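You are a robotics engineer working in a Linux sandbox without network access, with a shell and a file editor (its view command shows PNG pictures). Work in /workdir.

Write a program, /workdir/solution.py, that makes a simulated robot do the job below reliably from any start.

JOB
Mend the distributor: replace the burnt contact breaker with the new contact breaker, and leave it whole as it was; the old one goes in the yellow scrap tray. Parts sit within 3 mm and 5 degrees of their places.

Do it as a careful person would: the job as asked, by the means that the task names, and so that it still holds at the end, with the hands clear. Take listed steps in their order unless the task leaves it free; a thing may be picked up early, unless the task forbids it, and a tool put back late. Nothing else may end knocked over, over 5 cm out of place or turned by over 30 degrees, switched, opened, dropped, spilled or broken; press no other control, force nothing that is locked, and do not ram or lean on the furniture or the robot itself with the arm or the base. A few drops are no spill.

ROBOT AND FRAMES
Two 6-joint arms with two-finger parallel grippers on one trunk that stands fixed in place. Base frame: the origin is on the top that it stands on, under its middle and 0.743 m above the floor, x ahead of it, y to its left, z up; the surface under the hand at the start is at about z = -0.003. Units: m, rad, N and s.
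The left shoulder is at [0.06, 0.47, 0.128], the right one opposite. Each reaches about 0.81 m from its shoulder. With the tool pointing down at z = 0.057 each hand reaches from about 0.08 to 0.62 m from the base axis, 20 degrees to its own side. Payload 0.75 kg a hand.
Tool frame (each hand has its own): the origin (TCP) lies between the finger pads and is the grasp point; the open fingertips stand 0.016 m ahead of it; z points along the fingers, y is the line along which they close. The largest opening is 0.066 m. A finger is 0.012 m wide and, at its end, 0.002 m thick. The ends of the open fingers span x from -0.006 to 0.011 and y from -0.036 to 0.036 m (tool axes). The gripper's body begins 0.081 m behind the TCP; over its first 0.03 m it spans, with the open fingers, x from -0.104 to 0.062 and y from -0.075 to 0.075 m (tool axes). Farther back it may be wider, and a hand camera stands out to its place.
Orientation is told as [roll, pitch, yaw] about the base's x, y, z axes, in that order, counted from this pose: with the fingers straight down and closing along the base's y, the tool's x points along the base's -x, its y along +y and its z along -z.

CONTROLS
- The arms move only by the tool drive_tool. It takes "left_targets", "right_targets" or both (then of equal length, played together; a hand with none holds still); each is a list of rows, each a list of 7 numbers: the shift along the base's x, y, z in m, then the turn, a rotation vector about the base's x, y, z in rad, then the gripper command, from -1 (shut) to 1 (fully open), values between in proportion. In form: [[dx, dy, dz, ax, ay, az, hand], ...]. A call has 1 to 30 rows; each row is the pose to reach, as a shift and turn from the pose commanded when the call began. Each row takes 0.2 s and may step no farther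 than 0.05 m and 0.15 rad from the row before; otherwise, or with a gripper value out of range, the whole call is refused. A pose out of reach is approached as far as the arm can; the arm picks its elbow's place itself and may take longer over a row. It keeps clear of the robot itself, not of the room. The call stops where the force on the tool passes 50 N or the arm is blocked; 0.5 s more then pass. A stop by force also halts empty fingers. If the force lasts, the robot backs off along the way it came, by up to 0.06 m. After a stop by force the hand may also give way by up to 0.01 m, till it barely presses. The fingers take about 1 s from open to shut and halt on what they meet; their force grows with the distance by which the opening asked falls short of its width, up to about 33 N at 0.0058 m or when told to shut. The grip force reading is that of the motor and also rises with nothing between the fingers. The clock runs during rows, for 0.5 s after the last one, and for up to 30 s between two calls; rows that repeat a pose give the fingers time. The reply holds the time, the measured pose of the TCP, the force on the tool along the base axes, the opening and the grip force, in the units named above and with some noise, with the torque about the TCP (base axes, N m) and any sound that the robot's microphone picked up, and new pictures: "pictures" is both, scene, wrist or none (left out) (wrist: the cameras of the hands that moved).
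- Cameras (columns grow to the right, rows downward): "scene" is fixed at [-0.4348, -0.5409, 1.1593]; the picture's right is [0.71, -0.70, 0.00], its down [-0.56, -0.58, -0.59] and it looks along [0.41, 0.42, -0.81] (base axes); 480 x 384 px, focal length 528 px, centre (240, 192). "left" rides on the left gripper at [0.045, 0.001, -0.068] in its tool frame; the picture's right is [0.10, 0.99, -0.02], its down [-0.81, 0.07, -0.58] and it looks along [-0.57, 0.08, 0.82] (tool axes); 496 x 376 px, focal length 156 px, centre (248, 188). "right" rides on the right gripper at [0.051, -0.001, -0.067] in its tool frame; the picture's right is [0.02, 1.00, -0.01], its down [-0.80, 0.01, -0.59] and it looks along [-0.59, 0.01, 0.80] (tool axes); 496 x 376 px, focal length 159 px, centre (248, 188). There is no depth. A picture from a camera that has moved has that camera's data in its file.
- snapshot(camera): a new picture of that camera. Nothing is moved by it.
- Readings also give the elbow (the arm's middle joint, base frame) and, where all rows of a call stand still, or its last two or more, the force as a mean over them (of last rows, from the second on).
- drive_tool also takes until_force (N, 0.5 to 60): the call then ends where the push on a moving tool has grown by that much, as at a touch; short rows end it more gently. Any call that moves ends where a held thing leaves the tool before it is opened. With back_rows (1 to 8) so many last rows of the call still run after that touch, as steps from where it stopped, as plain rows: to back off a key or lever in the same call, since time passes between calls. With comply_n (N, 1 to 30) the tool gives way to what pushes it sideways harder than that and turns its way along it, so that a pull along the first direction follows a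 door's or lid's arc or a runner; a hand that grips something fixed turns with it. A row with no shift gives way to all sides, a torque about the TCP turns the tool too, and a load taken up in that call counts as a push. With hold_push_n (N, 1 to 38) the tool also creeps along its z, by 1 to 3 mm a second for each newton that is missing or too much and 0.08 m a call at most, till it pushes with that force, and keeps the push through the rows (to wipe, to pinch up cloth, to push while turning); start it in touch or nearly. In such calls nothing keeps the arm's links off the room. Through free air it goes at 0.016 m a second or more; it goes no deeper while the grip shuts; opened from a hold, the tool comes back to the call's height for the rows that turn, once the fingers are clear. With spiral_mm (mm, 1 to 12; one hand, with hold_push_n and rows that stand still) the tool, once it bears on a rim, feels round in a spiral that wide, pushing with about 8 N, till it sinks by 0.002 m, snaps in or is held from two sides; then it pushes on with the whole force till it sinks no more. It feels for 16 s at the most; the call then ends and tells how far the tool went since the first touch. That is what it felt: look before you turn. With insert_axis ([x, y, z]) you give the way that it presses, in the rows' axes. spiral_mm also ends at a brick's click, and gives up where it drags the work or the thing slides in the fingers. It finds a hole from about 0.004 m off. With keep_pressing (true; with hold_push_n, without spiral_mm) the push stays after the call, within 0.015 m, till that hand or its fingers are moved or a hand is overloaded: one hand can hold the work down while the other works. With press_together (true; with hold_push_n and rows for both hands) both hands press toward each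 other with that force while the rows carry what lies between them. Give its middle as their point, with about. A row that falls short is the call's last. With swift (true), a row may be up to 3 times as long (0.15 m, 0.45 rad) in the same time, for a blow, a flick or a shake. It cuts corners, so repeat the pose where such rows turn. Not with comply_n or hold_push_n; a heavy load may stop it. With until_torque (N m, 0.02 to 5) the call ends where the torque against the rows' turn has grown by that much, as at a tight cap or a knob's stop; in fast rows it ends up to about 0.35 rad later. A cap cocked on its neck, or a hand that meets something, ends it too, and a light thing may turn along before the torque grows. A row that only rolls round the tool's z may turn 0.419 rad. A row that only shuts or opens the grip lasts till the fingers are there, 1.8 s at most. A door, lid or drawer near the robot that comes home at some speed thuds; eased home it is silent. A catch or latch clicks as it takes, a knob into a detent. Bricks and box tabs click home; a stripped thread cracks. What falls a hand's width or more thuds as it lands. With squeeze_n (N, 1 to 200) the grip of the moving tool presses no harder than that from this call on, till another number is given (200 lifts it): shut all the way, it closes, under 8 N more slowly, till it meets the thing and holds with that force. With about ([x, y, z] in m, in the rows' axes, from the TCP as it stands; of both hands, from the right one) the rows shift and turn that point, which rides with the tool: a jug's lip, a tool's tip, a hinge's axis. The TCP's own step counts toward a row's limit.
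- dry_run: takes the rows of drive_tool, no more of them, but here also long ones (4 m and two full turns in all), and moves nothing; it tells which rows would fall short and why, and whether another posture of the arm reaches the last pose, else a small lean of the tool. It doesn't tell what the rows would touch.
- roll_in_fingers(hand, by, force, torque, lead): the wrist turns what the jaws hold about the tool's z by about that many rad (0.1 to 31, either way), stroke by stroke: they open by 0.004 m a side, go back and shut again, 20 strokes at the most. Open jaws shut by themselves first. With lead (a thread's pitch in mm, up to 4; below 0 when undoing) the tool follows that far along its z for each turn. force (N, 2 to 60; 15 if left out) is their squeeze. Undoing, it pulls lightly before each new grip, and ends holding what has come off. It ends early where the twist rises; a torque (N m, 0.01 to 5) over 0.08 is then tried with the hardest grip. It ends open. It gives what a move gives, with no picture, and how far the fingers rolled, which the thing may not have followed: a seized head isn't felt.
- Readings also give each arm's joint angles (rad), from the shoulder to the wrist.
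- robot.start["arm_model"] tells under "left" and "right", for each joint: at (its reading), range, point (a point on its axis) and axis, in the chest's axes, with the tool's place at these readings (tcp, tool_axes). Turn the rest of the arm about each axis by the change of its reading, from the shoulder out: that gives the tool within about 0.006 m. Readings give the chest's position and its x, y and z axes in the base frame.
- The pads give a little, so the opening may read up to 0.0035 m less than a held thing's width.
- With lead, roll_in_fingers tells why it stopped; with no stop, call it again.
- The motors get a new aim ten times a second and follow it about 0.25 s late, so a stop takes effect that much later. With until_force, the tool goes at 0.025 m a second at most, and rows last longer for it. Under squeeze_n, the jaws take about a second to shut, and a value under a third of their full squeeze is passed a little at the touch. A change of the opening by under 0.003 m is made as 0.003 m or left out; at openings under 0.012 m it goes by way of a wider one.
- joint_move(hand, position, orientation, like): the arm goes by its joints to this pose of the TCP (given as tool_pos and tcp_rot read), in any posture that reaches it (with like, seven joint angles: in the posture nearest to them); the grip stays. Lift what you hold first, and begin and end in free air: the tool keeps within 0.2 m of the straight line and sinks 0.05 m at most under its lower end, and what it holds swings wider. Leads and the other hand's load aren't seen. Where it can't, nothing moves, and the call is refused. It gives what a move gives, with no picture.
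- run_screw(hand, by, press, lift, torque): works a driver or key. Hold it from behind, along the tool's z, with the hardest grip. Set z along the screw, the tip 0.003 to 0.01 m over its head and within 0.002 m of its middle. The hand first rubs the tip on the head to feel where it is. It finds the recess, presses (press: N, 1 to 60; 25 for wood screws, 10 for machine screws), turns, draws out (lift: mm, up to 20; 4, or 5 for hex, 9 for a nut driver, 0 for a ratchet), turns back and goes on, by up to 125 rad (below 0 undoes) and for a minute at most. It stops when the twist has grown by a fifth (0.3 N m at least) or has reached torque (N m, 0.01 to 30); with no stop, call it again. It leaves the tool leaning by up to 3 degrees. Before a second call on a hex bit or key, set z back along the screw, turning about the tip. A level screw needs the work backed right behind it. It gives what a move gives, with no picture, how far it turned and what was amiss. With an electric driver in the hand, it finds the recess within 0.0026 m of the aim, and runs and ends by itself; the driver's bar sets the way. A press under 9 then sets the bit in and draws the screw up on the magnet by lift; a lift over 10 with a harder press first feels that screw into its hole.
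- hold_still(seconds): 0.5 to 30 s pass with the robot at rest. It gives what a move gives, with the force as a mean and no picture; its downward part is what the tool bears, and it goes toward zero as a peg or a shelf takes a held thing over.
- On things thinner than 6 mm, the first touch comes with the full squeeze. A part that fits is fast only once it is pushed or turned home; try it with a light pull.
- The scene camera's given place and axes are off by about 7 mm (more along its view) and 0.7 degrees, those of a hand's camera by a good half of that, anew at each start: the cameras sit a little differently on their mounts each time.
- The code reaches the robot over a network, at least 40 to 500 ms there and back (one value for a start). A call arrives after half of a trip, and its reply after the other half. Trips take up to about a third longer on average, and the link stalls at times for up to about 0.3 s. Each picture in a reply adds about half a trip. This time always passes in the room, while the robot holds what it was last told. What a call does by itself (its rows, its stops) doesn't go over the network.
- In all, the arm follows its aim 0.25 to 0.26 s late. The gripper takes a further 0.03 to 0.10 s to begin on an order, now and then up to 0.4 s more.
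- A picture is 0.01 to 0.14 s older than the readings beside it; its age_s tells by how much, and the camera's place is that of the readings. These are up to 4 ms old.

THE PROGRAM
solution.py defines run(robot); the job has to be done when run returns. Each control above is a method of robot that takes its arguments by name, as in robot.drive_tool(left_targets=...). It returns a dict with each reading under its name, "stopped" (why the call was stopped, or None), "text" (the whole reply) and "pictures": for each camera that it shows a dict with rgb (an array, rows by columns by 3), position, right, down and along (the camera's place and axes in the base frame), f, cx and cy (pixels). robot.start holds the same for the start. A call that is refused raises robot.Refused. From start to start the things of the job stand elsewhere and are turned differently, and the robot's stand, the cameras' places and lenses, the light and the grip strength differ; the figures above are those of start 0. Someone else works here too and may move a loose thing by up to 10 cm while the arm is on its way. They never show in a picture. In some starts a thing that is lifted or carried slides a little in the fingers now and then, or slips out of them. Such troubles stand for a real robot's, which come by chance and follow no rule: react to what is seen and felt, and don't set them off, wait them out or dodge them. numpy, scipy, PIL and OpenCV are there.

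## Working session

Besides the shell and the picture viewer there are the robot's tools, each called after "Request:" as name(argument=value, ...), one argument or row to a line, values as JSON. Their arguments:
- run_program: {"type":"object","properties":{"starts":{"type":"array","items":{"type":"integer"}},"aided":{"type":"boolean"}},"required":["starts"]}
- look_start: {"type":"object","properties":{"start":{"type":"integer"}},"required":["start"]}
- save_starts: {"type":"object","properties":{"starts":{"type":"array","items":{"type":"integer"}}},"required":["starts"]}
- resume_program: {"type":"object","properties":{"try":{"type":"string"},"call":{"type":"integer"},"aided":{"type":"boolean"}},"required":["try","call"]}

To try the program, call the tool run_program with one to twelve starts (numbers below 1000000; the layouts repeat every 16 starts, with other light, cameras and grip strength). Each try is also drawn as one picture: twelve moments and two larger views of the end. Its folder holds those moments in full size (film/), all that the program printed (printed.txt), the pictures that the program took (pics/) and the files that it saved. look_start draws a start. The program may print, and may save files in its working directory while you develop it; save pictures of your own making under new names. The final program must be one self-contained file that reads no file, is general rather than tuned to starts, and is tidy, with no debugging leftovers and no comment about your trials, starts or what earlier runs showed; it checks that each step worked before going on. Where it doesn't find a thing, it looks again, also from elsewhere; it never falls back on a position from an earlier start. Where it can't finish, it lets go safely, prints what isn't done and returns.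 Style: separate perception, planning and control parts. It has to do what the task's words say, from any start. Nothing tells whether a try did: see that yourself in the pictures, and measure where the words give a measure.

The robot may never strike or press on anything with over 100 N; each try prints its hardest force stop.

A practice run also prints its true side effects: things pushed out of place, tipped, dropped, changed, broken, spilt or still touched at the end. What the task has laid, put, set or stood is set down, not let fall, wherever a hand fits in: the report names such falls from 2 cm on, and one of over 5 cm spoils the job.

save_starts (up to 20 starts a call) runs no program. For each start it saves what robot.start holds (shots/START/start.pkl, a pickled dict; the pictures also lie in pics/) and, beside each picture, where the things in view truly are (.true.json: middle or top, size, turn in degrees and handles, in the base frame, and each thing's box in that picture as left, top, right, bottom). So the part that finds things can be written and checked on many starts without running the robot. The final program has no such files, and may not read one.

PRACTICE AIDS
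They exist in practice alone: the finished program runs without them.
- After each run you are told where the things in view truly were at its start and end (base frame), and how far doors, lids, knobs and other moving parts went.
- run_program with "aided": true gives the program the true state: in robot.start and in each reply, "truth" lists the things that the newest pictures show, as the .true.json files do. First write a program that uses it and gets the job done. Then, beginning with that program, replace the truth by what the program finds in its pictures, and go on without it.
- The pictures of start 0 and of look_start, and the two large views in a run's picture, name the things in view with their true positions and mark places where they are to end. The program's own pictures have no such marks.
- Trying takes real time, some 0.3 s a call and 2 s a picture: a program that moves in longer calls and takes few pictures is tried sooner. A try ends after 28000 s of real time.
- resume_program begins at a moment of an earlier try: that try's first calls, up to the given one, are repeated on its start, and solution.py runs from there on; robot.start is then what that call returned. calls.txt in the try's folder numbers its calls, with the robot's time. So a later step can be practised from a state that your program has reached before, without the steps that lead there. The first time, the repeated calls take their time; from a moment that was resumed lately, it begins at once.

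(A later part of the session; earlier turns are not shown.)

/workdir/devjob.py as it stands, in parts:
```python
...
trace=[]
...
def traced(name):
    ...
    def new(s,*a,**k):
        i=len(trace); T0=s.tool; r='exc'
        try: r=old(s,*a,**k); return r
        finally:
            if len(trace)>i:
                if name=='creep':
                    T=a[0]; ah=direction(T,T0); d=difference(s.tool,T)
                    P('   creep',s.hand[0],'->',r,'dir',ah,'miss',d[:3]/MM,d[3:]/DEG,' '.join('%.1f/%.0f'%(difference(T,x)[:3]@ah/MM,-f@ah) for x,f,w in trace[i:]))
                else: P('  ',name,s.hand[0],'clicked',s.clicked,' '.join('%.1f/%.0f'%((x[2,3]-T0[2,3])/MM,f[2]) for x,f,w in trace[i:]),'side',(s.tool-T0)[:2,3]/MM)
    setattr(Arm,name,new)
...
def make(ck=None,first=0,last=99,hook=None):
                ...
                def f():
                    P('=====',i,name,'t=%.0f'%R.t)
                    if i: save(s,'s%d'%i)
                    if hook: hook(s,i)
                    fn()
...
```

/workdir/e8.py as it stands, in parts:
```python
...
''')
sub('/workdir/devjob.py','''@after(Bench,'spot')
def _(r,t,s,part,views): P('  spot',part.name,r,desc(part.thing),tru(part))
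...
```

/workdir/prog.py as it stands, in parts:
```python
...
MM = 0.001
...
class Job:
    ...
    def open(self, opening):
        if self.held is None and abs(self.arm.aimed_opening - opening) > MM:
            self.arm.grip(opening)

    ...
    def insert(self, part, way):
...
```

```bash
cd /workdir && grep -h "  press" runs/034_*/out.txt | cut -c1-260 | head -60
```

```text
#507    press l clicked False -0.0/5 side [-0.01  0.02]
#611    press l clicked False 0.0/4 side [-0.10 -0.01]
#706    press l clicked True -0.0/14 -0.1/18 -0.2/17 -0.2/20 -0.3/20 -0.4/23 -0.4/26 -1.0/27 -0.8/2 side [-0.01  0.48]
#800    press l clicked True -0.0/14 -0.0/18 -0.1/16 -0.1/18 -0.2/21 -0.3/24 -0.3/27 -1.4/30 -1.3/9 side [-0.21  0.59]
#420    press r clicked False 0.5/-3 side [-0.50 -0.61]
#506    press l clicked False 0.1/4 side [-0.00 -0.01]
#609    press l clicked True 0.0/15 -0.2/19 -0.2/19 -0.3/21 -0.4/21 -0.4/24 -1.1/26 -0.9/5 side [-0.38  0.49]
#704    press l clicked True -0.3/12 -0.5/13 -1.0/13 -0.9/8 side [0.09 0.47]
#414    press r clicked False 0.0/7 0.0/4 -0.1/10 -0.2/17 -0.0/7 side [-0.01 -0.18]
#491    press l clicked False -0.1/6 side [ 0.00 -0.00]
#578    press l clicked True 0.2/-1 0.2/-1 0.2/3 0.1/6 -0.0/9 -0.0/12 -0.1/14 -0.1/19 -0.1/20 -0.2/21 -1.2/24 -1.3/-1 side [0.01 0.39]
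#679    press l clicked True -0.1/15 -0.1/16 -0.0/18 -0.0/20 -0.1/23 -1.3/23 -1.4/7 side [-0.08  0.78]
#431    press r clicked False -0.1/11 -0.0/5 side [ 0.02 -0.08]
#514    press l clicked False 0.0/6 side [0.00 0.00]
#679    press l clicked True 0.2/2 0.2/3 0.1/6 -0.0/6 -0.0/10 -0.1/10 -1.0/13 -1.0/-4 side [ 0.48 -0.21]
#768    press l clicked True 0.0/7 side [0.00 0.00]
#427    press l clicked False -0.0/4 side [0.02 0.00]
#511    press l clicked False 0.0/1 0.0/0 0.0/1 -0.1/4 -0.1/7 -0.1/-2 side [ 0.20 -0.01]
#597    press l clicked True 0.0/3 -0.0/2 0.0/6 0.1/4 0.0/11 -0.1/13 -0.1/14 -0.1/18 -1.1/19 -1.1/-4 side [0.01 0.21]
#689    press l clicked True -0.1/17 -0.1/18 -0.1/18 -1.2/22 -1.2/8 side [0.02 0.51]
#435    press l clicked False 0.1/3 side [ 0.01 -0.40]
#517    press l clicked False -0.0/4 side [-0.00 -0.00]
#603    press l clicked True 0.0/14 -0.0/17 -0.0/18 -0.0/21 -0.0/23 -0.1/25 -1.1/30 -1.2/4 side [-0.21  0.57]
#699    press l clicked True -0.0/0 side [-0.09  0.11]
#445    press r clicked False 0.3/-2 side [ 0.30 -0.80]
#531    press l clicked False 0.1/6 side [ 0.01 -0.02]
#614    press l clicked True -0.0/-1 side [-0.00  0.00]
#717    press l clicked True 0.0/15 -0.0/16 -0.0/18 -0.1/20 -0.1/24 -0.2/23 -1.1/24 -0.9/3 side [-0.19  0.81]
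#434    press r clicked False -0.0/10 -0.0/5 -0.0/8 -0.4/14 -0.3/5 side [-0.09 -0.09]
#508    press l clicked False 0.1/1 side [ 0.31 -0.20]
#614    press l clicked False 0.0/3 0.0/4 0.0/6 0.0/6 -0.1/9 -0.1/11 -0.2/14 -0.2/18 -0.2/21 -0.3/22 -0.3/26 -1.0/26 -2.5/26 -4.2/27 -4.6/30 -4.6/32 -4.2/-0 side [-0.31 -0.00]
#653    press l clicked True 0.0/17 0.0/20 0.0/19 -0.1/20 -0.1/26 -0.1/25 -0.2/27 -1.0/30 -1.0/5 side [0.11 0.72]
#733    press l clicked False 0.0/6 0.0/7 0.0/9 0.0/9 0.0/12 -0.1/18 -0.1/17 -0.1/20 -0.1/22 -0.2/22 -1.5/25 -1.9/28 -4.0/29 -5.1/27 -5.1/30 -5.1/38 -4.8/1 side [0.11 0.42]
#777    press l clicked True 0.0/15 0.0/16 0.0/20 -0.1/22 -0.2/23 -0.2/27 -0.2/28 -1.0/31 -1.0/-1 side [0.22 1.11]
#871    press l clicked True -0.1/13 -0.1/17 -0.1/18 -0.2/20 -0.2/24 -1.2/24 -1.2/8 side [0.00 0.40]
#448    press r clicked False 0.0/0 side [-0.01 -0.40]
#533    press l clicked False 0.0/5 side [-0.10  0.00]
#618    press l clicked True 0.1/5 0.0/5 0.0/3 -0.1/2 -0.3/10 -0.3/11 -0.4/14 -0.4/17 -0.5/20 -0.5/22 -1.4/21 -1.2/-6 side [0.33 0.44]
#712    press l clicked True -0.1/10 -0.1/10 -0.1/15 -0.2/16 -0.3/18 -0.3/20 -1.0/31 -0.7/-0 side [0.00 0.38]
#502    press l clicked False 0.2/2 side [-0.01  0.00]
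#595    press l clicked False 0.1/1 side [-0.20  0.10]
#681    press l clicked True 0.0/13 -0.9/15 -0.8/-3 side [-0.10  0.40]
#789    press l clicked True -0.0/16 -0.0/13 -0.0/18 -0.1/20 -0.2/22 -0.2/24 -0.4/27 -2.0/26 -2.0/8 side [0.29 0.69]
#457    press r clicked False 0.2/-2 side [-0.42 -0.79]
#560    press l clicked False -0.1/9 side [-0.00  0.00]
#650    press l clicked False 0.0/10 -0.1/12 -0.1/16 -0.1/15 -0.4/22 -1.1/19 -4.3/19 -7.3/20 -7.3/22 -7.4/33 -7.2/9 side [-0.02 -0.49]
#693    press l clicked True 0.0/12 0.0/8 0.0/11 -0.1/15 -0.1/14 -0.1/19 -0.2/21 -1.0/22 -1.0/4 side [-0.00  0.51]
#793    press l clicked True 0.0/12 -1.0/14 -1.0/-5 side [0.10 0.40]
#422    press r clicked False 0.1/7 0.1/8 -0.0/11 0.2/0 side [ 0.11 -0.20]
#500    press l clicked False -0.1/12 -0.1/5 side [ 0.00 -0.10]
#576    press l clicked True -0.1/2 side [0.00 0.00]
#669    press l clicked True -0.0/15 -0.0/16 -0.0/20 -0.0/20 -0.1/22 -0.1/25 -0.2/26 -1.0/28 -1.0/3 side [-0.20  0.60]
```

```bash
cd /workdir && cat src/45_bench.py src/50_plan.py
```

```text
# ======================================================================================
# Perception: what is where
# ======================================================================================

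OVERVIEW_HEIGHT = 0.17  # of the tool, for pictures of the whole bench

# Where and how the pads may hold a part, and the play of each open finger; in millimetres and degrees.
Hold = collections.namedtuple("Hold", "point width yaws skew fits_seat play", defaults=[4])


class Stage(enum.IntEnum):
    """How a part is put down.  From each but the last resort, one grip takes it on to the one before."""

    GOAL, STANDING, LYING, OVERTURNED, ANYHOW = range(5)


@dataclasses.dataclass(eq=False)
class Part:
    """A loose thing: what is known of its kind, in millimetres, and where it is."""

    name: str
    solids: list
    period: float            # turn after which it looks the same; 0 if it is round
    holds: list = ()
    flanks: list = ()        # directions of its own that may point down when it lies
    home: tuple = (0, 0, 0)  # its seat, from that of the cap
    gate: float = 0          # height over the seat at which it has to be lined up
    lift: float = 0          # height over the seat at which it is free
    depot: tuple = ()        # where it is best parked: metres ahead and to the side
    clicks: bool = False
    scrap: bool = False
    squeeze: float = 200     # newtons
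    seat: np.ndarray = None
    thing: Thing = None      # where it is, or was last; None while it is held
    seated: bool = True
    lost: bool = False
    fallen: bool = False     # it may lie any way up


def wall_holds(cup):
    """Pinches all round the open rim of a cup."""
    radius = (cup.radii[0] + cup.mouth) / 2
    return [Hold(tuple(radius * level(angle * DEG) + 6 * UP), 4, (angle - 90, angle + 90), 0, False, 5)
            for angle in range(0, 360, 15)]


def parts_list():
    all_round = range(0, 360, 15)
    cap = Part("cap", CAP, np.pi / 2, gate=10, lift=52, depot=(0.21, 0.29), clicks=True,
               holds=[Hold((0, 0, 41), 54.2, all_round, 0, True), Hold((0, 0, 54), 54.2, all_round, 0, False),
                      *wall_holds(CAP[0])],
               flanks=[level(angle * DEG) + 0.37 * UP for angle in all_round])
    rotor = Part("rotor arm", ROTOR, 2 * np.pi, home=(0, 0, 28.1), gate=15, lift=15, depot=(0.18, 0.17), clicks=True,
                 holds=[Hold((0, 0, 9), 21.6, (0, 15, 30, 150, 165, 180, 195, 210, 330, 345), 0, True),
                        Hold((5, 0, 14), 31.5, (90, 270), 20, False)],
                 flanks=[level(70 * DEG), level(-70 * DEG)])
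    shield = Part("dust shield", SHIELD, 0, home=(0, 0, 3.4), gate=8, lift=41, depot=(0.06, 0.27), squeeze=15,
                  holds=[Hold((0, 0, 14), 55, all_round, 0, True), *wall_holds(SHIELD[0])],
                  flanks=[level(angle * DEG) for angle in all_round])
    new = Part("new breaker", BREAKER, 2 * np.pi, home=(0.7, -14.2, 3.4), gate=12, lift=12, depot=(0.10, 0.16),
               holds=[Hold((-0.7, 0, 10), 25.4, (90, 270), 10, True), Hold((-8, 0, 10), 11.4, (0, 180), 10, False),
                      Hold((0, 0, 10), 11.6, (0, 180), 10, False), Hold((10.5, -0.7, 10), 10.2, (0, 180), 10, False)],
               flanks=[level(90 * DEG), level(-90 * DEG)], seated=False)
    burnt = dataclasses.replace(new, name="burnt breaker", solids=BURNT, scrap=True, seated=True)
    return [cap, rotor, shield, burnt, new, Part("scrap tray", [], np.pi, seated=False)]


class Bench:
    """What is known of the things on the bench."""

    GLIMPSED, RECOGNISED = 1.0, 1.15  # least scores of fits that are believed, from afar and from close by

    def __init__(self, views, cloud):
        self.survey, self.overview = views, [view for view in views if view.tool[2, 3] > OVERVIEW_HEIGHT]
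        self.parts = self.cap, self.rotor, self.shield, self.burnt, self.breaker, self.tray = parts_list()
        self.untouched = [part for part in self.parts if part.seated]
        self.set_distributor(find_seated_cap(views))
        self.leaflet = find_leaflet(cloud, self.floor)
        self.mounts = robot_mounts(find_mast(views, [self.cap.thing, *self.stand]))
        self.spot_tray(views)
        self.spot_breaker(views)
        self.surveyed = self.things()

    def set_distributor(self, cap):
        """Place the distributor and all that it holds under its cap."""
        self.scale = cap.scale
        self.floor = cap.position[2] - BODY_HEIGHT * cap.scale * MM
        self.body, self.stand = Thing(BODY, cap.frame, cap.scale), stand_under(cap)
        for part in self.parts:
            part.seat = pose(cap.to_world(part.home), cap.frame[:3, :3])
            if part.seated:
                part.thing = self.shape(part, part.seat)

    def shape(self, part, frame):
        return Thing(part.solids, frame, self.scale)

    def standing(self, part, spot, yaw=0.0):
        return self.shape(part, pose([*spot[:2], self.floor], rot_z(yaw)))

    def dropped(self, part, place):
        """The part as it would lie after a straight fall from a place."""
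        thing = self.shape(part, place)
        ground = part.seat[2, 3] if self.is_on_top(place) else self.floor
        return thing.at(shifted(place, (ground - thing.lowest) * UP))

    def things(self, but=None, with_bowl=True):
        """All things except one part; without the bowl, also except the distributor's top and what sits there."""
        parts = [part.thing for part in self.parts if part is not but and (with_bowl or not part.seated)]
        things = [*self.mounts, *self.stand, self.leaflet, self.body if with_bowl else None, *parts]
        return [thing for thing in things if thing]

    def is_on_top(self, place):
        """Whether a place is on or over the distributor's bowl."""
        x, y, z = self.body.to_local(place[:3, 3])
        return np.hypot(x, y) < 50 and z > -15

    def is_in_tray(self, part):
        place, (low, high) = self.tray.thing.to_local(part.thing.centre), self.tray.thing.bounds
        return bool(np.all((low + TRAY_WALL < place) & (place < high - TRAY_WALL)))

    # ---- from afar ----

    def spot_tray(self, views):
        others = [thing for thing in self.things(self.tray) if thing is not self.burnt.thing]
        self.tray.thing = find_tray(views, self.floor, others)
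        self.tray.lost = self.tray.thing is None

    def spot_breaker(self, views):
        others, fits = self.things(self.breaker), [(None, self.GLIMPSED)]
        for spot in TopView(views, self.floor + 12 * MM, others).spots("red", 5.5 * MM)[:4]:
            guess = self.standing(self.breaker, spot)
            if near := clearest_views(views, guess, others, 5):
                fits.append(settle(turns_of(guess, np.pi), near, others, 14 * MM, 2 * MM))
        self.breaker.thing, _ = max(fits, key=lambda fit: fit[1])
        self.breaker.lost = self.breaker.thing is None

    def suspects(self, part, views):
        """The part at the places where these views may show it, the likeliest first."""
        shape = self.standing(part, (0, 0))
        flat = [FOOT_PLATE] + [thing.solids for thing in self.surveyed if thing is self.tray.thing]
        height = self.floor + 1.3 * (shape.centre[2] - self.floor)
        now, then = (TopView(pictures, height, [thing for thing in things if thing.solids not in flat])
                     for pictures, things in ((views, self.things(part)), (self.overview, self.surveyed)))
        spots = now.new_spots(then, shape.ball[1])[:3]
        for spot in now.spots(part.solids[0].paint, part.solids[0].radii[0] * MM)[:2]:
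            spots += [spot] * all(np.linalg.norm(spot - other) > 0.03 for other in spots)
        yaw = heading(part.thing.frame) if part.thing else 0.0
        on_top = self.shape(part, pose([*self.body.position[:2], part.seat[2, 3]], rot_z(yaw)))
        return ([on_top] if part.fallen else []) + [self.standing(part, spot, yaw) for spot in spots]

    def has_moved(self, part, view):
        """Whether this view shows that a part is not where it was."""
        thing, others, radius = part.thing, self.things(part), part.thing.ball[1]
        whole = len(thing.visible_surface(view)[0]) if view.contains(thing.centre) else np.inf
        if len(thing.visible_surface(view, [*others, *view.hand])[0]) < 0.5 * whole + 1:
            return False
        matcher, shifts = Matcher(thing, [view], others), level_lattice(max(radius / 50, 0.8 * MM), 0.7 * radius)
        scores = np.max([matcher.rate(turned, shifts) for turned in turns_of(thing, 6 * DEG, about=thing.centre)], 0)
        here = scores[np.linalg.norm(shifts, axis=1) < (10 if part is self.tray else 4.5) * MM].max()
        return here < max(self.GLIMPSED + 0.1, scores.max() - 0.3)

    def seems_gone(self, part, views):
        """Whether the best of some views, if it shows a part large enough, misses it."""
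        return any(np.linalg.norm(part.thing.centre - view.eye) < 14 * part.thing.ball[1] and self.has_moved(part, view)
                   for view in clearest_views(views, part.thing, self.things(part), 1))

    # ---- from close by ----

    def measure(self, part, views):
        """Fit a part to close views of where it is believed to be; it is lost if it is not there."""
        if part is self.cap and part in self.untouched:
            self.set_distributor(fit_edges(part.thing, views + self.survey, leeway(3, 3, 0.3, 3, 0.02))[0])
        if part.fallen:
            thing, score = self._fit_fallen(part, views)
        else:
            about, shift, rise = (self.body.position, 2 * MM, MM) if part.seated else (None, 16 * MM, 2 * MM)
            guesses = turns_of(part.thing, part.period / 2, about=about)
            thing, score = settle(guesses, views, self.things(part), shift, rise)
        firm = [other for other in self.things(part, with_bowl=False) if other is not self.leaflet]
        least = self.GLIMPSED if part.seated else self.RECOGNISED
        part.lost = score < least or min(other.gap(thing.outline) for other in firm) < -10 * MM
        if part.lost:
            part.fallen, part.seated = part.fallen or part.seated, False
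            return False
        part.thing = thing
        if part.fallen:
            aside = np.hypot(*difference(thing.frame, part.seat)[:2])
            part.seated = self.is_on_top(thing.frame) and aside < 4 * MM and tilt(thing.frame) < 12 * DEG
            if abs(thing.frame[2, 2]) < 0.7 and not self.is_on_top(thing.frame):
                part.flanks = [*part.flanks, -thing.frame[2, :3]]
        if part in self.untouched:
            self._note_seat(part)
        return True

    def _fit_fallen(self, part, views):
        others = self.things(part)
        ground = self.body.position[2] - 5 * MM if self.is_on_top(part.thing.frame) else self.floor
        thing, news = fit_tumbled(part.thing, part.period, views, others, ground)
        twins = [thing.at(thing.frame @ pose(axes=rot_z(turn))) for turn in np.arange(0, 2 * np.pi, part.period or DEG)]
        thing = min(twins, key=lambda twin: np.linalg.norm(difference(twin.frame, part.thing.frame)[3:]))
        if tilt(thing.frame) < 6 * DEG and not self.is_on_top(thing.frame):
            upright = thing.at(pose(thing.position, rot_z(heading(thing.frame))))
            thing, _ = fit_edges(upright, views, leeway(2, 2, 0, 4 * bool(part.period)), others)
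        return thing, min(Matcher(thing, views, others).score(thing), 3.25 * news)

    def _note_seat(self, part):
        """Remember how a part sat before it was first touched."""
        self.untouched.remove(part)
        if part is self.burnt:  # its pins stand square to the body, which is measured better
            squares = turns_of(self.shape(part, part.seat), np.pi, np.pi / 2, self.body.position)
            square = min(squares, key=part.thing.offset_from)
            part.thing = square if square.offset_from(part.thing) < 4 * MM else part.thing
            self.breaker.seat = part.thing.frame
        part.seat, part.seated = part.thing.frame, True


# ======================================================================================
# Planning
# ======================================================================================

TRAVEL_GAP = 12 * MM              # kept on fast moves
NEAR_GAPS = 6 * MM, 3 * MM, 1.5 * MM  # kept on slow ones; the lesser only where there is no other way
RUN_UP = 12 * MM                  # straight way that the arm needs to get on its line
FLOOR_ERROR = 6 * MM              # by which the bench may seem lower in one place than in another
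MOST_SLANT = 62 * DEG             # of the hand, from pointing straight down

Grip = collections.namedtuple("Grip", "tool hold")  # `tool` is its pose in the part's axes
Way = collections.namedtuple("Way", "hover entry gate end")  # tool poses that lead into a tight place


def straight_path(kin, start, end, pace, swing=0.10):
    """Joint angles that lead the tool along a line, rolling within the wrist's range."""
    ends = kin.tool(start), kin.tool(end)
    count = int(np.ceil(max(1, distance(*ends) / pace, abs(end[5] - start[5]) / swing)))
    while True:
        path = []
        for share in np.linspace(0, 1, count + 1):
            blend = (1 - share) * ends[0] + share * ends[1]
            along = unit(blend[:3, 2])
            across = unit(np.cross(along, [1, 0, 0]))
            q = kin.joints(pose(blend[:3, 3], np.c_[np.cross(across, along), across, along]))
            q[5] = (1 - share) * start[5] + share * end[5]
            path.append(q)
        tools = [kin.tool(q) for q in path]
        if max(np.linalg.norm(difference(a, b)[3:]) for a, b in zip(tools[1:], tools)) <= swing + 0.01 or count > 200:
            return path[1:]
        count += 1 + count // 4


class Space:
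    """The room that an arm has among some things, with its load given in the tool's axes."""

    MOUNTS = robot_mounts(pose())
    PALM, FOREARM = Thing(PALM, pose()), Thing(FOREARM, pose())

    def __init__(self, kin, floor, things, opening, load=None):
        self.kin, self.floor, self.things, self.load = kin, floor, things, load
        self.points = np.vstack([thing.outline for thing in things])
        self.carried = [jaws(round(opening, 3)), self.PALM] + ([load] if load else [])
        self.guarded = guarded_hand(round(opening, 3)).outline

    def gap(self, tool):
        """Least distance from the things; negative where the pose cannot be taken."""
        if self.kin.margin(tool) < 0.02 or self.height(tool) < -FLOOR_ERROR - MM:
            return -1
        outlines = [apply(tool, thing.outline) for thing in self.carried]
        joints = self.kin.joints(tool)
        elbow, _, _, axes = self.kin.chain(joints)
        forearm = pose(elbow, np.c_[np.cross(axes[2], axes[3]), axes[2], axes[3]])
        own = np.vstack([*outlines, apply(forearm, self.FOREARM.outline)])
        in_tool = apply(inverse(tool), self.points)
        return min(outlines[1][:, 2].min() - self.floor, *(thing.gap(own) for thing in self.things),
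< truncated lines 273-338 >
...* inward + [ahead, 0, 0])
                   for rise in (0, 0.025, 0.06, 0.11, 0.17, 0.23) for pull, ahead in swerves]
        corners += [pointing_down(tool[:3, 3] + rise * UP + pull * inward, np.arctan2(-inward[1], -inward[0]))
                    for rise in (0.06, 0.14, 0.22) for pull in (0, 0.1, 0.2)]
        return [corner for corner in corners[1:] if corner[2, 3] < 0.34 and self.kin.margin(corner) > 0.02]

    def viewpoints(self, thing, others, count, least_rise):
        """Tool poses from which the hand's camera sees a thing well, and from different sides."""
        top = np.r_[thing.centre[:2], thing.outline[:, 2].max()]
        tools, sights, worth = [], [], []
        for yaw, back in itertools.product(angles(30 * DEG, np.pi), (0.0, 0.04, 0.10)):
            for rise in least_rise + np.array([0, 0.023, 0.06, 0.11, 0.17]):
                tool = pointing_down(top + rise * UP - back * level(yaw), yaw)
                if self.gap(tool) >= TRAVEL_GAP:
                    joints = self.kin.joints(tool)
                    camera = Camera(self.kin, joints - self.kin.offsets, FULL_OPENING, self.load)
                    tools.append(tool)
                    sights.append(unit(thing.centre - camera.eye))
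                    worth.append(clearness(camera, thing, others) / (1 + 0.15 * joints[5] ** 2))
                    break
        chosen, worth = [], np.array(worth)
        while len(chosen) < count and worth.any():
            best = worth.argmax()
            chosen.append(tools[best])
            worth = worth * np.minimum(np.sum((sights - sights[best]) ** 2, 1), 1)
        return sorted(chosen, key=lambda tool: self.kin.joints(tool)[5])


class Planner:
    """Chooses arms, grips, places and the ways to them."""

    MOST_PLACES = 60  # for putting a part down, that one search thinks through

    def __init__(self, bench, kinematics):
        self.bench, self.kinematics = bench, kinematics
        self.bad_spots, self.bad_tools = [], []  # where putting down and taking have not worked
        self.places_tried = 0

    def choose_grip(self, part, stages):
        """Arm, grip and way for taking a part, so that it gets to the best of these stages."""
        for stage in stages:
            self.places_tried = 0
            if choice := self.pick(part, part.thing.frame, part.seated, stage):
                return choice
        raise StepFailed(f"no hand gets at the {part.name}")

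    def choose_way(self, kin, part, grip, stages):
        """The best of these stages at which a held part can be put down, and the way there."""
        for stage in stages:
            self.places_tried = 0
            if way := first(self.way_down(kin, part, grip, stage, needed) for needed in (*NEAR_GAPS, MM)):
                return stage, way
        raise StepFailed(f"there is no place to put the {part.name}")

    def space(self, kin, opening, load=None, but=None, with_bowl=True):
        return Space(kin, self.bench.floor, self.bench.things(but, with_bowl), opening, load)

    def nearest_arm(self, thing):
        return min(self.kinematics, key=lambda kin: np.linalg.norm(kin.shoulder - thing.centre))

    def opening(self, hold):
        return min((hold.width * self.bench.scale + 2 * hold.play) * MM, FULL_OPENING)

    def fingertips(self, tool, grip):
        """Height of the lowest point of the open fingers."""
        return (jaws(round(self.opening(grip.hold), 3)).outline @ tool[2, :3]).min() + tool[2, 3]

    # ---- taking ----

    @functools.cache
    def approaches(self, part, at_seat, to_seat):
        """All grips on a part, each with the pose, in the part's axes, in which the tool comes, and its awkwardness.

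        A hand that comes canted tips the part square to its pads as it shuts.
        """
        leans = angles(10 * DEG, 0 if at_seat else 10 * DEG if to_seat else np.pi)
        cants = angles(15 * DEG, 0 if at_seat or to_seat else 30 * DEG)
        found = []
        for hold in (hold for hold in part.holds if hold.fits_seat or not (at_seat or to_seat)):
            skews = angles(10 * DEG, 0 if at_seat else hold.skew * DEG)
            for yaw, skew, lean, cant in itertools.product(np.multiply(hold.yaws, DEG), skews, leans, cants):
                wider = hold._replace(play=hold.play + 8 * cant ** 2)
                pads = pointing_down(np.multiply(hold.point, self.bench.scale * MM), yaw + skew)
                hand = pose(axes=rot_y(lean)) @ pose(-PAD_POINT)
                found.append((Grip(pads @ hand, wider), pads @ pose(axes=rotation([cant, 0, 0])) @ hand,
                              2 * abs(skew) + 3 * abs(cant) + 3 * (hold.width < 6) - 0.3 * hold.fits_seat))
        return found

    def options(self, part, place, at_seat, stage):
        """Arms, grips and tool poses for taking a part from a place towards a stage, each with its cost."""
        to_seat = stage == Stage.GOAL and not part.scrap
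        ground = self.bench.shape(part, place).lowest
        ground += 0.5 * MM if ground < self.bench.floor + 5 * MM else 2.2 * MM
        for grip, approach, awkward in self.approaches(part, at_seat, to_seat):
            if -place[2, :3] @ approach[:3, 2] < np.cos(MOST_SLANT):
                continue
            too_deep = max(ground - self.fingertips(place @ approach, grip), 0)
            tool = shifted(place @ approach, too_deep * UP)
            grip = Grip(shifted(grip.tool, too_deep * place[2, :3]), grip.hold)
            attitude = self.attitude(part, grip, stage) if too_deep < 4.5 * MM else None
            for kin in (kin for kin in self.kinematics if attitude is not None and kin.margin(tool) > 0.05):
                rolls = 0.2 * abs(kin.joints(tool)[5]) + 0.3 * to_seat * abs(kin.joints(part.seat @ grip.tool)[5])
                steepest = max(slant(tool), slant(attitude @ grip.tool), 40 * DEG)
                slants = 1.5 * slant(tool) + 2 * abs(tool[2, 1]) + 3 * steepest
                crowded = at_seat and not part.scrap and kin.shoulder[1] * self.bench.tray.thing.position[1] > 0
                behind_shaft = (at_seat or to_seat) and grip.tool[:2, 0] @ part.home[:2] < -1
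                failures = sum(apart(tool, bad) < 0.02 for bad in self.bad_tools)
                yield kin, grip, tool, (awkward + rolls + slants + crowded + behind_shaft + 200 * too_deep
                                        + 3 * np.linalg.norm(place[:3, 3] - kin.shoulder) + 0.5 * failures ** 2)

    def pick(self, part, place, at_seat, stage, gaps=NEAR_GAPS, tries=None):
        """Arm, grip and way for taking a part from a place so that it can be put down at a stage; or None."""
        options = sorted(self.options(part, place, at_seat, stage), key=lambda option: option[-1])[:tries]
        outline = self.bench.shape(part, place).outline
        for needed, (kin, grip, tool, _) in sorted(itertools.product(gaps, options),
                                                   key=lambda pair: 6 * MM / pair[0] + pair[1][-1]):
            as_held = tool @ inverse(grip.tool)
            fits = jaws(round(self.opening(grip.hold), 3)).gap(apply(inverse(tool), outline)) > MM
            way = fits and self.hand_way(kin, part, grip, as_held, at_seat, needed)
            if (way and self.load_way(kin, part, grip, as_held, at_seat, needed)
                    and self.way_down(kin, part, grip, stage, needed)):
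                return kin, grip, way
            if self.places_tried > self.MOST_PLACES:
                break
        return None

    # ---- ways into tight places ----

    def hand_way(self, kin, part, grip, place, at_seat, needed):
        """The way of the open hand round a part at a place; or None."""
        end, opening, thing = place @ grip.tool, self.opening(grip.hold), self.bench.shape(part, place)
        points = apply(inverse(end), thing.outline)
        near_pads = np.abs(points[:, 1]) > opening / 2 - (grip.hold.play + 3) * MM
        gate = FINGERTIP + 3 * MM - points[near_pads, 2].min(initial=FINGERTIP)
        wide = Space(kin, self.bench.floor, [*self.bench.things(part), thing], opening)
        near, back = self.space(kin, opening, None, part, not at_seat), -end[:3, 2]
        return self._way(near, wide, end, gate * back, (gate + RUN_UP) * back, needed)

    def load_way(self, kin, part, grip, place, at_seat, needed):
        """The way of a held part down to a place; or None."""
        opening, load = self.opening(grip.hold), self.bench.shape(part, inverse(grip.tool))
        gate = part.gate * self.bench.scale * MM if at_seat else 6 * MM
        clear_of_shaft = at_seat * 0.17 * (place[:3, 3] - self.bench.body.position) * [1, 1, 0]
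        entry = max(self.lift(part, place), gate + RUN_UP) * UP + clear_of_shaft
        return self._way(self.space(kin, opening, None, part, not at_seat), self.space(kin, opening, load, part),
                         place @ grip.tool, gate * UP, entry, needed)

    def lift(self, part, place):
        """How far a part is raised straight up from a place before it goes anywhere else."""
        return max(self.bench.is_on_top(place) * part.lift * self.bench.scale * MM, 18 * MM)

    def pressing_way(self, kin, part):
        """The way of the shut fingers onto the top of a seated part; or None."""
        top = part.thing.to_world([0, 0, part.thing.bounds[1, 2]])
        ends = [pointing_down(top, yaw) @ pose([-PAD_POINT[0], 0, -FINGERTIP]) for yaw in angles(30 * DEG, np.pi)]
        spaces = self.space(kin, 0, with_bowl=False), self.space(kin, 0)
        return first(self._way(*spaces, end, 4 * MM * UP, (4 * MM + RUN_UP) * UP, NEAR_GAPS[0])
                     for end in sorted(ends, key=lambda end: abs(kin.joints(end)[5])))

    @staticmethod
    def _way(near, wide, end, gate, entry, needed):
        """The way whose gate and entry lie by these shifts from its end; or None."""
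        entry = shifted(end, entry)
        if near.gap(end) < needed or near.gap(entry) < needed or not near.is_free(entry, end, needed):
            return None
        hover = wide.way_out(entry)
        return None if hover is None else Way(hover, entry, shifted(end, gate), end)

    # ---- putting down ----

    def attitude(self, part, grip, stage):
        """How a part in this grip is turned to put it down at a stage; or None if it cannot be."""
        if stage == Stage.ANYHOW or (stage == Stage.GOAL and part.scrap):
            return resting_on(grip.tool[:3, 2])
        if stage == Stage.GOAL:
            return pose() if grip.hold.fits_seat and slant(grip.tool) < 15 * DEG else None
        sides = unit(np.array({Stage.STANDING: [-UP], Stage.LYING: part.flanks, Stage.OVERTURNED: [UP]}[stage]))
        downs = sides @ grip.tool[:3, :3]  # in the tool's axes
        best = np.argmax(downs[:, 2] - np.abs(downs[:, 1]))
        if downs[best, 2] < np.cos(MOST_SLANT) or abs(downs[best, 1]) > 0.4:
            return None
        palm, own = (np.max(outline @ sides[best])
                     for outline in (apply(grip.tool, Space.PALM.outline), self.outline(part)))
        return resting_on(sides[best]) if palm < own - NEAR_GAPS[-1] else None

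    @functools.cache
    def outline(self, part):
        return self.bench.shape(part, pose()).outline

    def way_down(self, kin, part, grip, stage, needed):
        """The way of a held part to its goal, or to a free spot from which it can go on; or None."""
        attitude = self.attitude(part, grip, stage)
        if attitude is None:
            return None
        if stage == Stage.GOAL and not part.scrap:
            return self.load_way(kin, part, grip, part.seat, True, needed)
        if stage == Stage.GOAL:
            spots = [self.bench.tray.thing.position + TRAY_FLOOR * MM * UP]
        else:
            spots = itertools.islice(self._free_spots(part, np.multiply(part.depot, [1, np.sign(kin.shoulder[1])])), 12)
        for spot in spots:
            for place in self._places(kin, self.bench.shape(part, attitude), grip, spot):
                way = self.load_way(kin, part, grip, place, False, needed)
                if way and (stage in (Stage.GOAL, Stage.ANYHOW) or self._leads_on(part, place, stage)):
                    return way
                if self.places_tried > self.MOST_PLACES:
                    return None
        return None

    def _leads_on(self, part, place, stage):
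        self.places_tried += 1
        return self.pick(part, place, False, Stage(stage - 1), NEAR_GAPS[-1:], 24)

    def _places(self, kin, shape, grip, spot):
        """Poses of a shape, turned about the vertical, at a spot that the arm reaches; the easiest first."""
        lowest = min(shape.lowest, self.fingertips(shape.frame @ grip.tool, grip))
        foot = shifted(shape.frame, -np.r_[shape.centre[:2], lowest])
        places = [pose(spot, rot_z(turn)) @ foot for turn in angles(30 * DEG, np.pi)]
        return sorted((place for place in places if kin.margin(place @ grip.tool) > 0.1),
                      key=lambda place: np.abs(kin.joints(place @ grip.tool)[[3, 5]]).sum())

    def _free_spots(self, part, wish):
        """Spots with room round them, those near `wish` first."""
        radius = max(np.ptp(self.bench.shape(part, pose()).outline[:, 0]) / 2, 0.02)
        grid = np.array(list(itertools.product(np.arange(radius - 0.01, 0.22, 0.005), np.arange(-0.29, 0.295, 0.005))))
        room = np.full(len(grid), np.inf)
        for thing in self.bench.things(part):
            sides = ConvexHull(thing.outline[:, :2]).equations
            room = np.minimum(room, (grid @ sides[:, :2].T + sides[:, 2]).max(1) - radius)
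        for spot in self.bad_spots:
            room[np.linalg.norm(grid - spot[:2], axis=1) < 2 * radius] = 0
        merit = 15 * np.minimum(room, 0.035) - np.linalg.norm(grid - wish, axis=1)
        while (room > 0.012).any():
            spot = grid[np.argmax(np.where(room > 0.012, merit, -np.inf))]
            yield np.r_[spot, self.bench.floor]
            room[np.linalg.norm(grid - spot, axis=1) < 0.035] = 0


def first(candidates):
    return next(filter(None, candidates), None)


def resting_pose(side):
    return pointing_down([0.2, side * 0.40, 0.31], 0)


def survey_poses(side, farther):
    """Poses from which an arm sees its half of the bench, with every joint taking part; that much up and out."""
    poses = [(.20, .30, .31, -0.6, 0, -.3), (.16, .20, .31, 0.4, -.3, 0), (.20, .10, .31, 0, -.2, .25),
             (.14, .08, .28, -0.8, -.4, -.2), (.12, .14, .26, -1.6, 0, 0), (.15, .12, .25, -2.5, -.2, .1),
             (.14, .05, .24, -1.2, -.2, 0), (.13, .04, .24, 0, -.15, -.3), (.13, .10, .24, 1.0, .1, 0),
             (.08, .20, .24, 0, 0, 0), (.06, .24, .14, -0.6, -.4, -.3), (.04, .24, .09, -1.2, 0, 0),
             (.10, .24, .08, -1.9, -.2, .1), (.10, .24, .20, -1.0, .3, -.2), (.10, .28, .30, -0.5, 0, 0)]
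    return [pointing_down([x, side * (y + farther), z + farther], side * yaw, [side * roll, pitch, 0])
            for x, y, z, yaw, roll, pitch in poses]
```

```bash
cd /workdir && python - <<'E'
s=open('devjob.py').read()
s=s.replace("""' '.join('%.1f/%.0f'%((x[2,3]-T0[2,3])/MM,f[2]) for x,f,w in trace[i:])""","""' '.join('%.1f/%.0f/%.0f'%((x[2,3]-T0[2,3])/MM,f[2],np.hypot(*f[:2])) for x,f,w in trace[i:])""")
open('devjob.py','w').write(s)
E
cat > solution.py <<'E'
import sys; sys.path.insert(0,'/workdir')
import devjob
run=devjob.make()
E
```

```text
(no output)
```

Request:
run_program(
  starts=[204,228,229,230,231],
  aided=true,
)

```text
start 204: the program ran to its end; ended at 1358 s after 842 calls; force stops 0; side effects: none; picture: runs/040_start204/film.png
truly, at the start (base frame, m): contact breaker middle [0.142, 0.019, 0.0], turned -73.0 degrees; distributor cap middle [0.083, 0.066, 0.122], turned -87.0 degrees; yellow scrap tray top [0.077, -0.185, -0.005], turned -117.0 degrees; distributor leaflet middle [0.273, 0.213, 0.116], turned -85.0 degrees; mainshaft leaflet middle [0.529, 0.103, 0.116], turned 75.0 degrees
truly, at the end (base frame, m): distributor cap middle [0.083, 0.066, 0.122], turned -87.0 degrees; burnt contact breaker middle [0.076, -0.186, 0.004], turned 0.0 degrees; yellow scrap tray top [0.077, -0.185, -0.005], turned -117.0 degrees; distributor leaflet middle [0.273, 0.213, 0.116], turned -85.0 degrees; scrap tray middle [0.077, -0.185, 0.004], turned -117.0 degrees
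#432 new breaker: the hand met something on its way; trying again | #840 The distributor is mended. calls 842 t 1358 real 1108 s

start 228: the program ran to its end; ended at 1349 s after 836 calls; force stops 0; side effects: none; picture: runs/040_start228/film.png
truly, at the start (base frame, m): contact breaker middle [0.047, 0.082, 0.01], turned 55.0 degrees; distributor cap middle [0.114, 0.022, 0.147], turned -92.0 degrees; yellow scrap tray top [0.036, -0.207, 0.004], turned -77.0 degrees; distributor leaflet middle [0.304, 0.024, 0.135], turned -99.0 degrees; mainshaft leaflet middle [0.55, 0.011, 0.135], turned 88.0 degrees; scrap tray middle [0.036, -0.207, 0.012], turned -77.0 degrees
truly, at the end (base frame, m): distributor cap middle [0.114, 0.022, 0.147], turned -92.0 degrees; burnt contact breaker middle [0.035, -0.208, 0.013], turned 0.0 degrees; yellow scrap tray top [0.035, -0.205, 0.004], turned -77.0 degrees; scrap tray middle [0.035, -0.205, 0.012], turned -77.0 degrees; distributor leaflet middle [0.304, 0.024, 0.135], turned -99.0 degrees
#834 The distributor is mended. calls 836 t 1349 real 1085 s

start 229: the program ran to its end; ended at 1547 s after 930 calls; force stops 0; side effects: none; picture: runs/040_start229/film.png
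truly, at the start (base frame, m): contact breaker middle [0.208, -0.047, 0.008], turned 27.0 degrees; distributor cap middle [0.135, 0.011, 0.144], turned -86.0 degrees; yellow scrap tray top [0.193, -0.262, 0.003], turned -93.0 degrees; distributor leaflet middle [0.345, -0.002, 0.128], turned -88.0 degrees; scrap tray middle [0.193, -0.262, 0.012], turned -93.0 degrees
truly, at the end (base frame, m): distributor cap middle [0.135, 0.011, 0.144], turned -87.0 degrees; burnt contact breaker middle [0.195, -0.261, 0.013], turned -30.0 degrees; yellow scrap tray top [0.193, -0.262, 0.003], turned -93.0 degrees; scrap tray middle [0.193, -0.262, 0.012], turned -93.0 degrees
#261 dust shield: the fingers did not get round it; trying again | #620 rotor arm: the rotor arm is not where it should be; trying again | #929 The distributor is mended. calls 930 t 1546 real 1178 s

start 230: the program ran to its end; ended at 1065 s after 511 calls; force stops 0; side effects: none; picture: runs/040_start230/film.png
truly, at the start (base frame, m): contact breaker middle [0.045, 0.059, 0.007], turned 3.0 degrees; distributor cap middle [0.143, 0.056, 0.14], turned -90.0 degrees; yellow scrap tray top [0.139, -0.22, 0.002], turned -91.0 degrees; distributor leaflet middle [0.336, 0.087, 0.122], turned -95.0 degrees; scrap tray middle [0.139, -0.22, 0.01], turned -91.0 degrees; mainshaft leaflet middle [0.606, 0.055, 0.122], turned 91.0 degrees
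truly, at the end (base frame, m): contact breaker middle [0.045, 0.059, 0.007], turned 3.0 degrees; dust shield middle [0.059, 0.268, 0.01], turned -120.0 degrees; rotor arm middle [0.193, 0.176, 0.009], turned -90.0 degrees; distributor cap middle [0.179, 0.341, 0.041], turned -61.0 degrees; burnt contact breaker middle [0.138, -0.218, 0.011], turned -31.0 degrees; yellow scrap tray top [0.139, -0.22, 0.002], turned -91.0 degrees; scrap tray middle [0.139, -0.22, 0.01], turned -91.0 degrees; distributor leaflet middle [0.336, 0.087, 0.122], turned -95.0 degrees
#365 new breaker: the cap has been moved; trying again | #508 Stopped: the cap is nowhere to be seen. Not done: fit the new breaker, put the dust shield back, put the rotor arm back, put the cap back, see that the burnt breaker is still in the tray. calls 511 t 1065 real 892 s

start 231: the program ran to its end; ended at 2044 s after 1159 calls; force stops 0; side effects: none; picture: runs/040_start231/film.png
truly, at the start (base frame, m): contact breaker middle [0.171, 0.11, 0.003], turned -116.0 degrees; distributor cap middle [0.096, 0.056, 0.13], turned -90.0 degrees; yellow scrap tray top [0.131, -0.111, -0.001], turned -3.0 degrees; distributor leaflet middle [0.314, -0.004, 0.126], turned -91.0 degrees; mainshaft leaflet middle [0.532, 0.053, 0.126], turned 90.0 degrees
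truly, at the end (base frame, m): distributor cap middle [0.096, 0.056, 0.13], turned -90.0 degrees; burnt contact breaker middle [0.129, -0.109, 0.008], turned 180.0 degrees; yellow scrap tray top [0.131, -0.111, -0.001], turned -3.0 degrees; scrap tray middle [0.131, -0.111, 0.007], turned -3.0 degrees
r: it has been moved; trying again | #414 new breaker: the new breaker is not where it should be; trying again | #502 new breaker: the hand did not get on its line; trying again | #550 new breaker: the grip has given way; trying again | #784 new breaker: it has slid in the fingers; trying again | #1158 The distributor is mended. calls 1159 t 2044 real 1647 s
```

```bash
cd /workdir && ./lg 040_start230 355 511 | cut -c1-230 | grep -v travel | head -70; cat lg; cat dev.py
```

```text
#362   measure burnt breaker True [ 144.34 -215.96    2.75] yaw -31.1 tilt 0.5 TRUE [ 138.00 -218.00    2.00] yaw -31.0 tilt 0
#362 ===== 5 fit the new breaker t=638
#365   has_moved cap True TRUE [179.00 341.00  -2.00] yaw -61.0 tilt 0
#365 !!!! new breaker: the cap has been moved; trying again
#414   suspects cap 24 views [[168, 322, -1], [142, -12, -1]] TRUE [179.00 341.00  -2.00] yaw -61.0 tilt 0
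#423   measure cap False [168.00 322.00  -1.16] yaw -60.0 tilt 0.0 TRUE [179.00 341.00  -2.00] yaw -61.0 tilt 0
#432   measure cap False [142.00 -12.00  -1.16] yaw -60.0 tilt 0.0 TRUE [179.00 341.00  -2.00] yaw -61.0 tilt 0
#482   suspects cap 24 views [[145, 59, 97], [168, 322, -1], [142, -12, -1]] TRUE [179.00 341.00  -2.00] yaw -61.0 tilt 0
#490   fallen cap 4 views [223.69  49.76 152.77] yaw 40.2 tilt 113.1 c [184.44  57.19 135.69] score -2.00 cpu 31
#490   measure cap False [144.65  58.50  96.89] yaw -60.0 tilt 0.0 TRUE [179.00 341.00  -2.00] yaw -61.0 tilt 0
#498   fallen cap 4 views [179.04 344.13  -1.41] yaw -60.5 tilt 0.0 c [179.04 344.13  42.03] score 2.52 cpu 28
#498   measure cap False [168.00 322.00  -1.16] yaw -60.0 tilt 0.0 TRUE [179.00 341.00  -2.00] yaw -61.0 tilt 0
#508   fallen cap 4 views [142.92  10.22  44.21] yaw -86.1 tilt 106.4 c [142.84  51.89  31.96] score 0.29 cpu 27
#508   measure cap False [142.00 -12.00  -1.16] yaw -60.0 tilt 0.0 TRUE [179.00 341.00  -2.00] yaw -61.0 tilt 0
#508 !!!! Stopped: the cap is nowhere to be seen. Not done: fit the new breaker, put the dust shield back, put the rotor arm back, put the cap back, see that the burnt breaker is still in the tray.
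#!/usr/bin/env python
import sys,re
run=sys.argv[1]; a=int(sys.argv[2]); b=int(sys.argv[3]); full=len(sys.argv)>4
for l in open('/workdir/runs/%s/out.txt'%run):
    m=re.match(r'\s*#(\d+)',l)
    if not m or not a<=int(m.group(1))<=b: continue
    if re.search(r'hardest at \d+ N$',l.rstrip()): continue
    if not full and re.search(r'travel|settle|-> True dir|choose_way|has_moved.*False|relax',l): continue
    print(l.rstrip()[:300])
"""dev only: records replies, keeps printing out of the tool reply"""
import sys, pickle, traceback, time, numpy as np
class Rec:
    def __init__(s,robot):
        s.r=robot; s.start=robot.start; s.Refused=robot.Refused; s.n=0; s.f=open('log.pk','wb'); s.truth={}; s.t=0; s._rec('start',{},robot.start)
    def _rec(s,name,k,d):
        pickle.dump((s.n,name,k,d),s.f); s.f.flush(); s.t=d.get('time_s',s.t)
        for t in d.get('truth',[]) or []: s.truth[t['name']]=t
        ex=[l for l in d.get('text','').split('\n') if not l.startswith(('left_','right_','chest','time_s')) and 'joints allow' not in l and l.strip()]
        if ex and name not in('snapshot',): print(f'   #{s.n} t={s.t} {name}:',' | '.join(ex)[:260])
    def __getattr__(s,name):
        def call(**k):
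            d=getattr(s.r,name)(**k); s.n+=1; s._rec(name,k,d); return d
        return call
def wrap_run(fn):
    def run(robot):
        so=sys.stdout; sys.stdout=open('out.txt','w',buffering=1); t=time.time()
        np.set_printoptions(precision=2,suppress=True,floatmode='fixed',linewidth=220)
        try: res=fn(Rec(robot))
        except Exception: res=traceback.format_exc()[-600:]; print(traceback.format_exc())
        sys.stdout=so; print(res,'real %.0f s'%(time.time()-t))
    return run
def load(run):
    L=[];f=open(f'/workdir/runs/{run}/log.pk','rb')
    while True:
        try: L.append(pickle.load(f))
        except EOFError: return L
```

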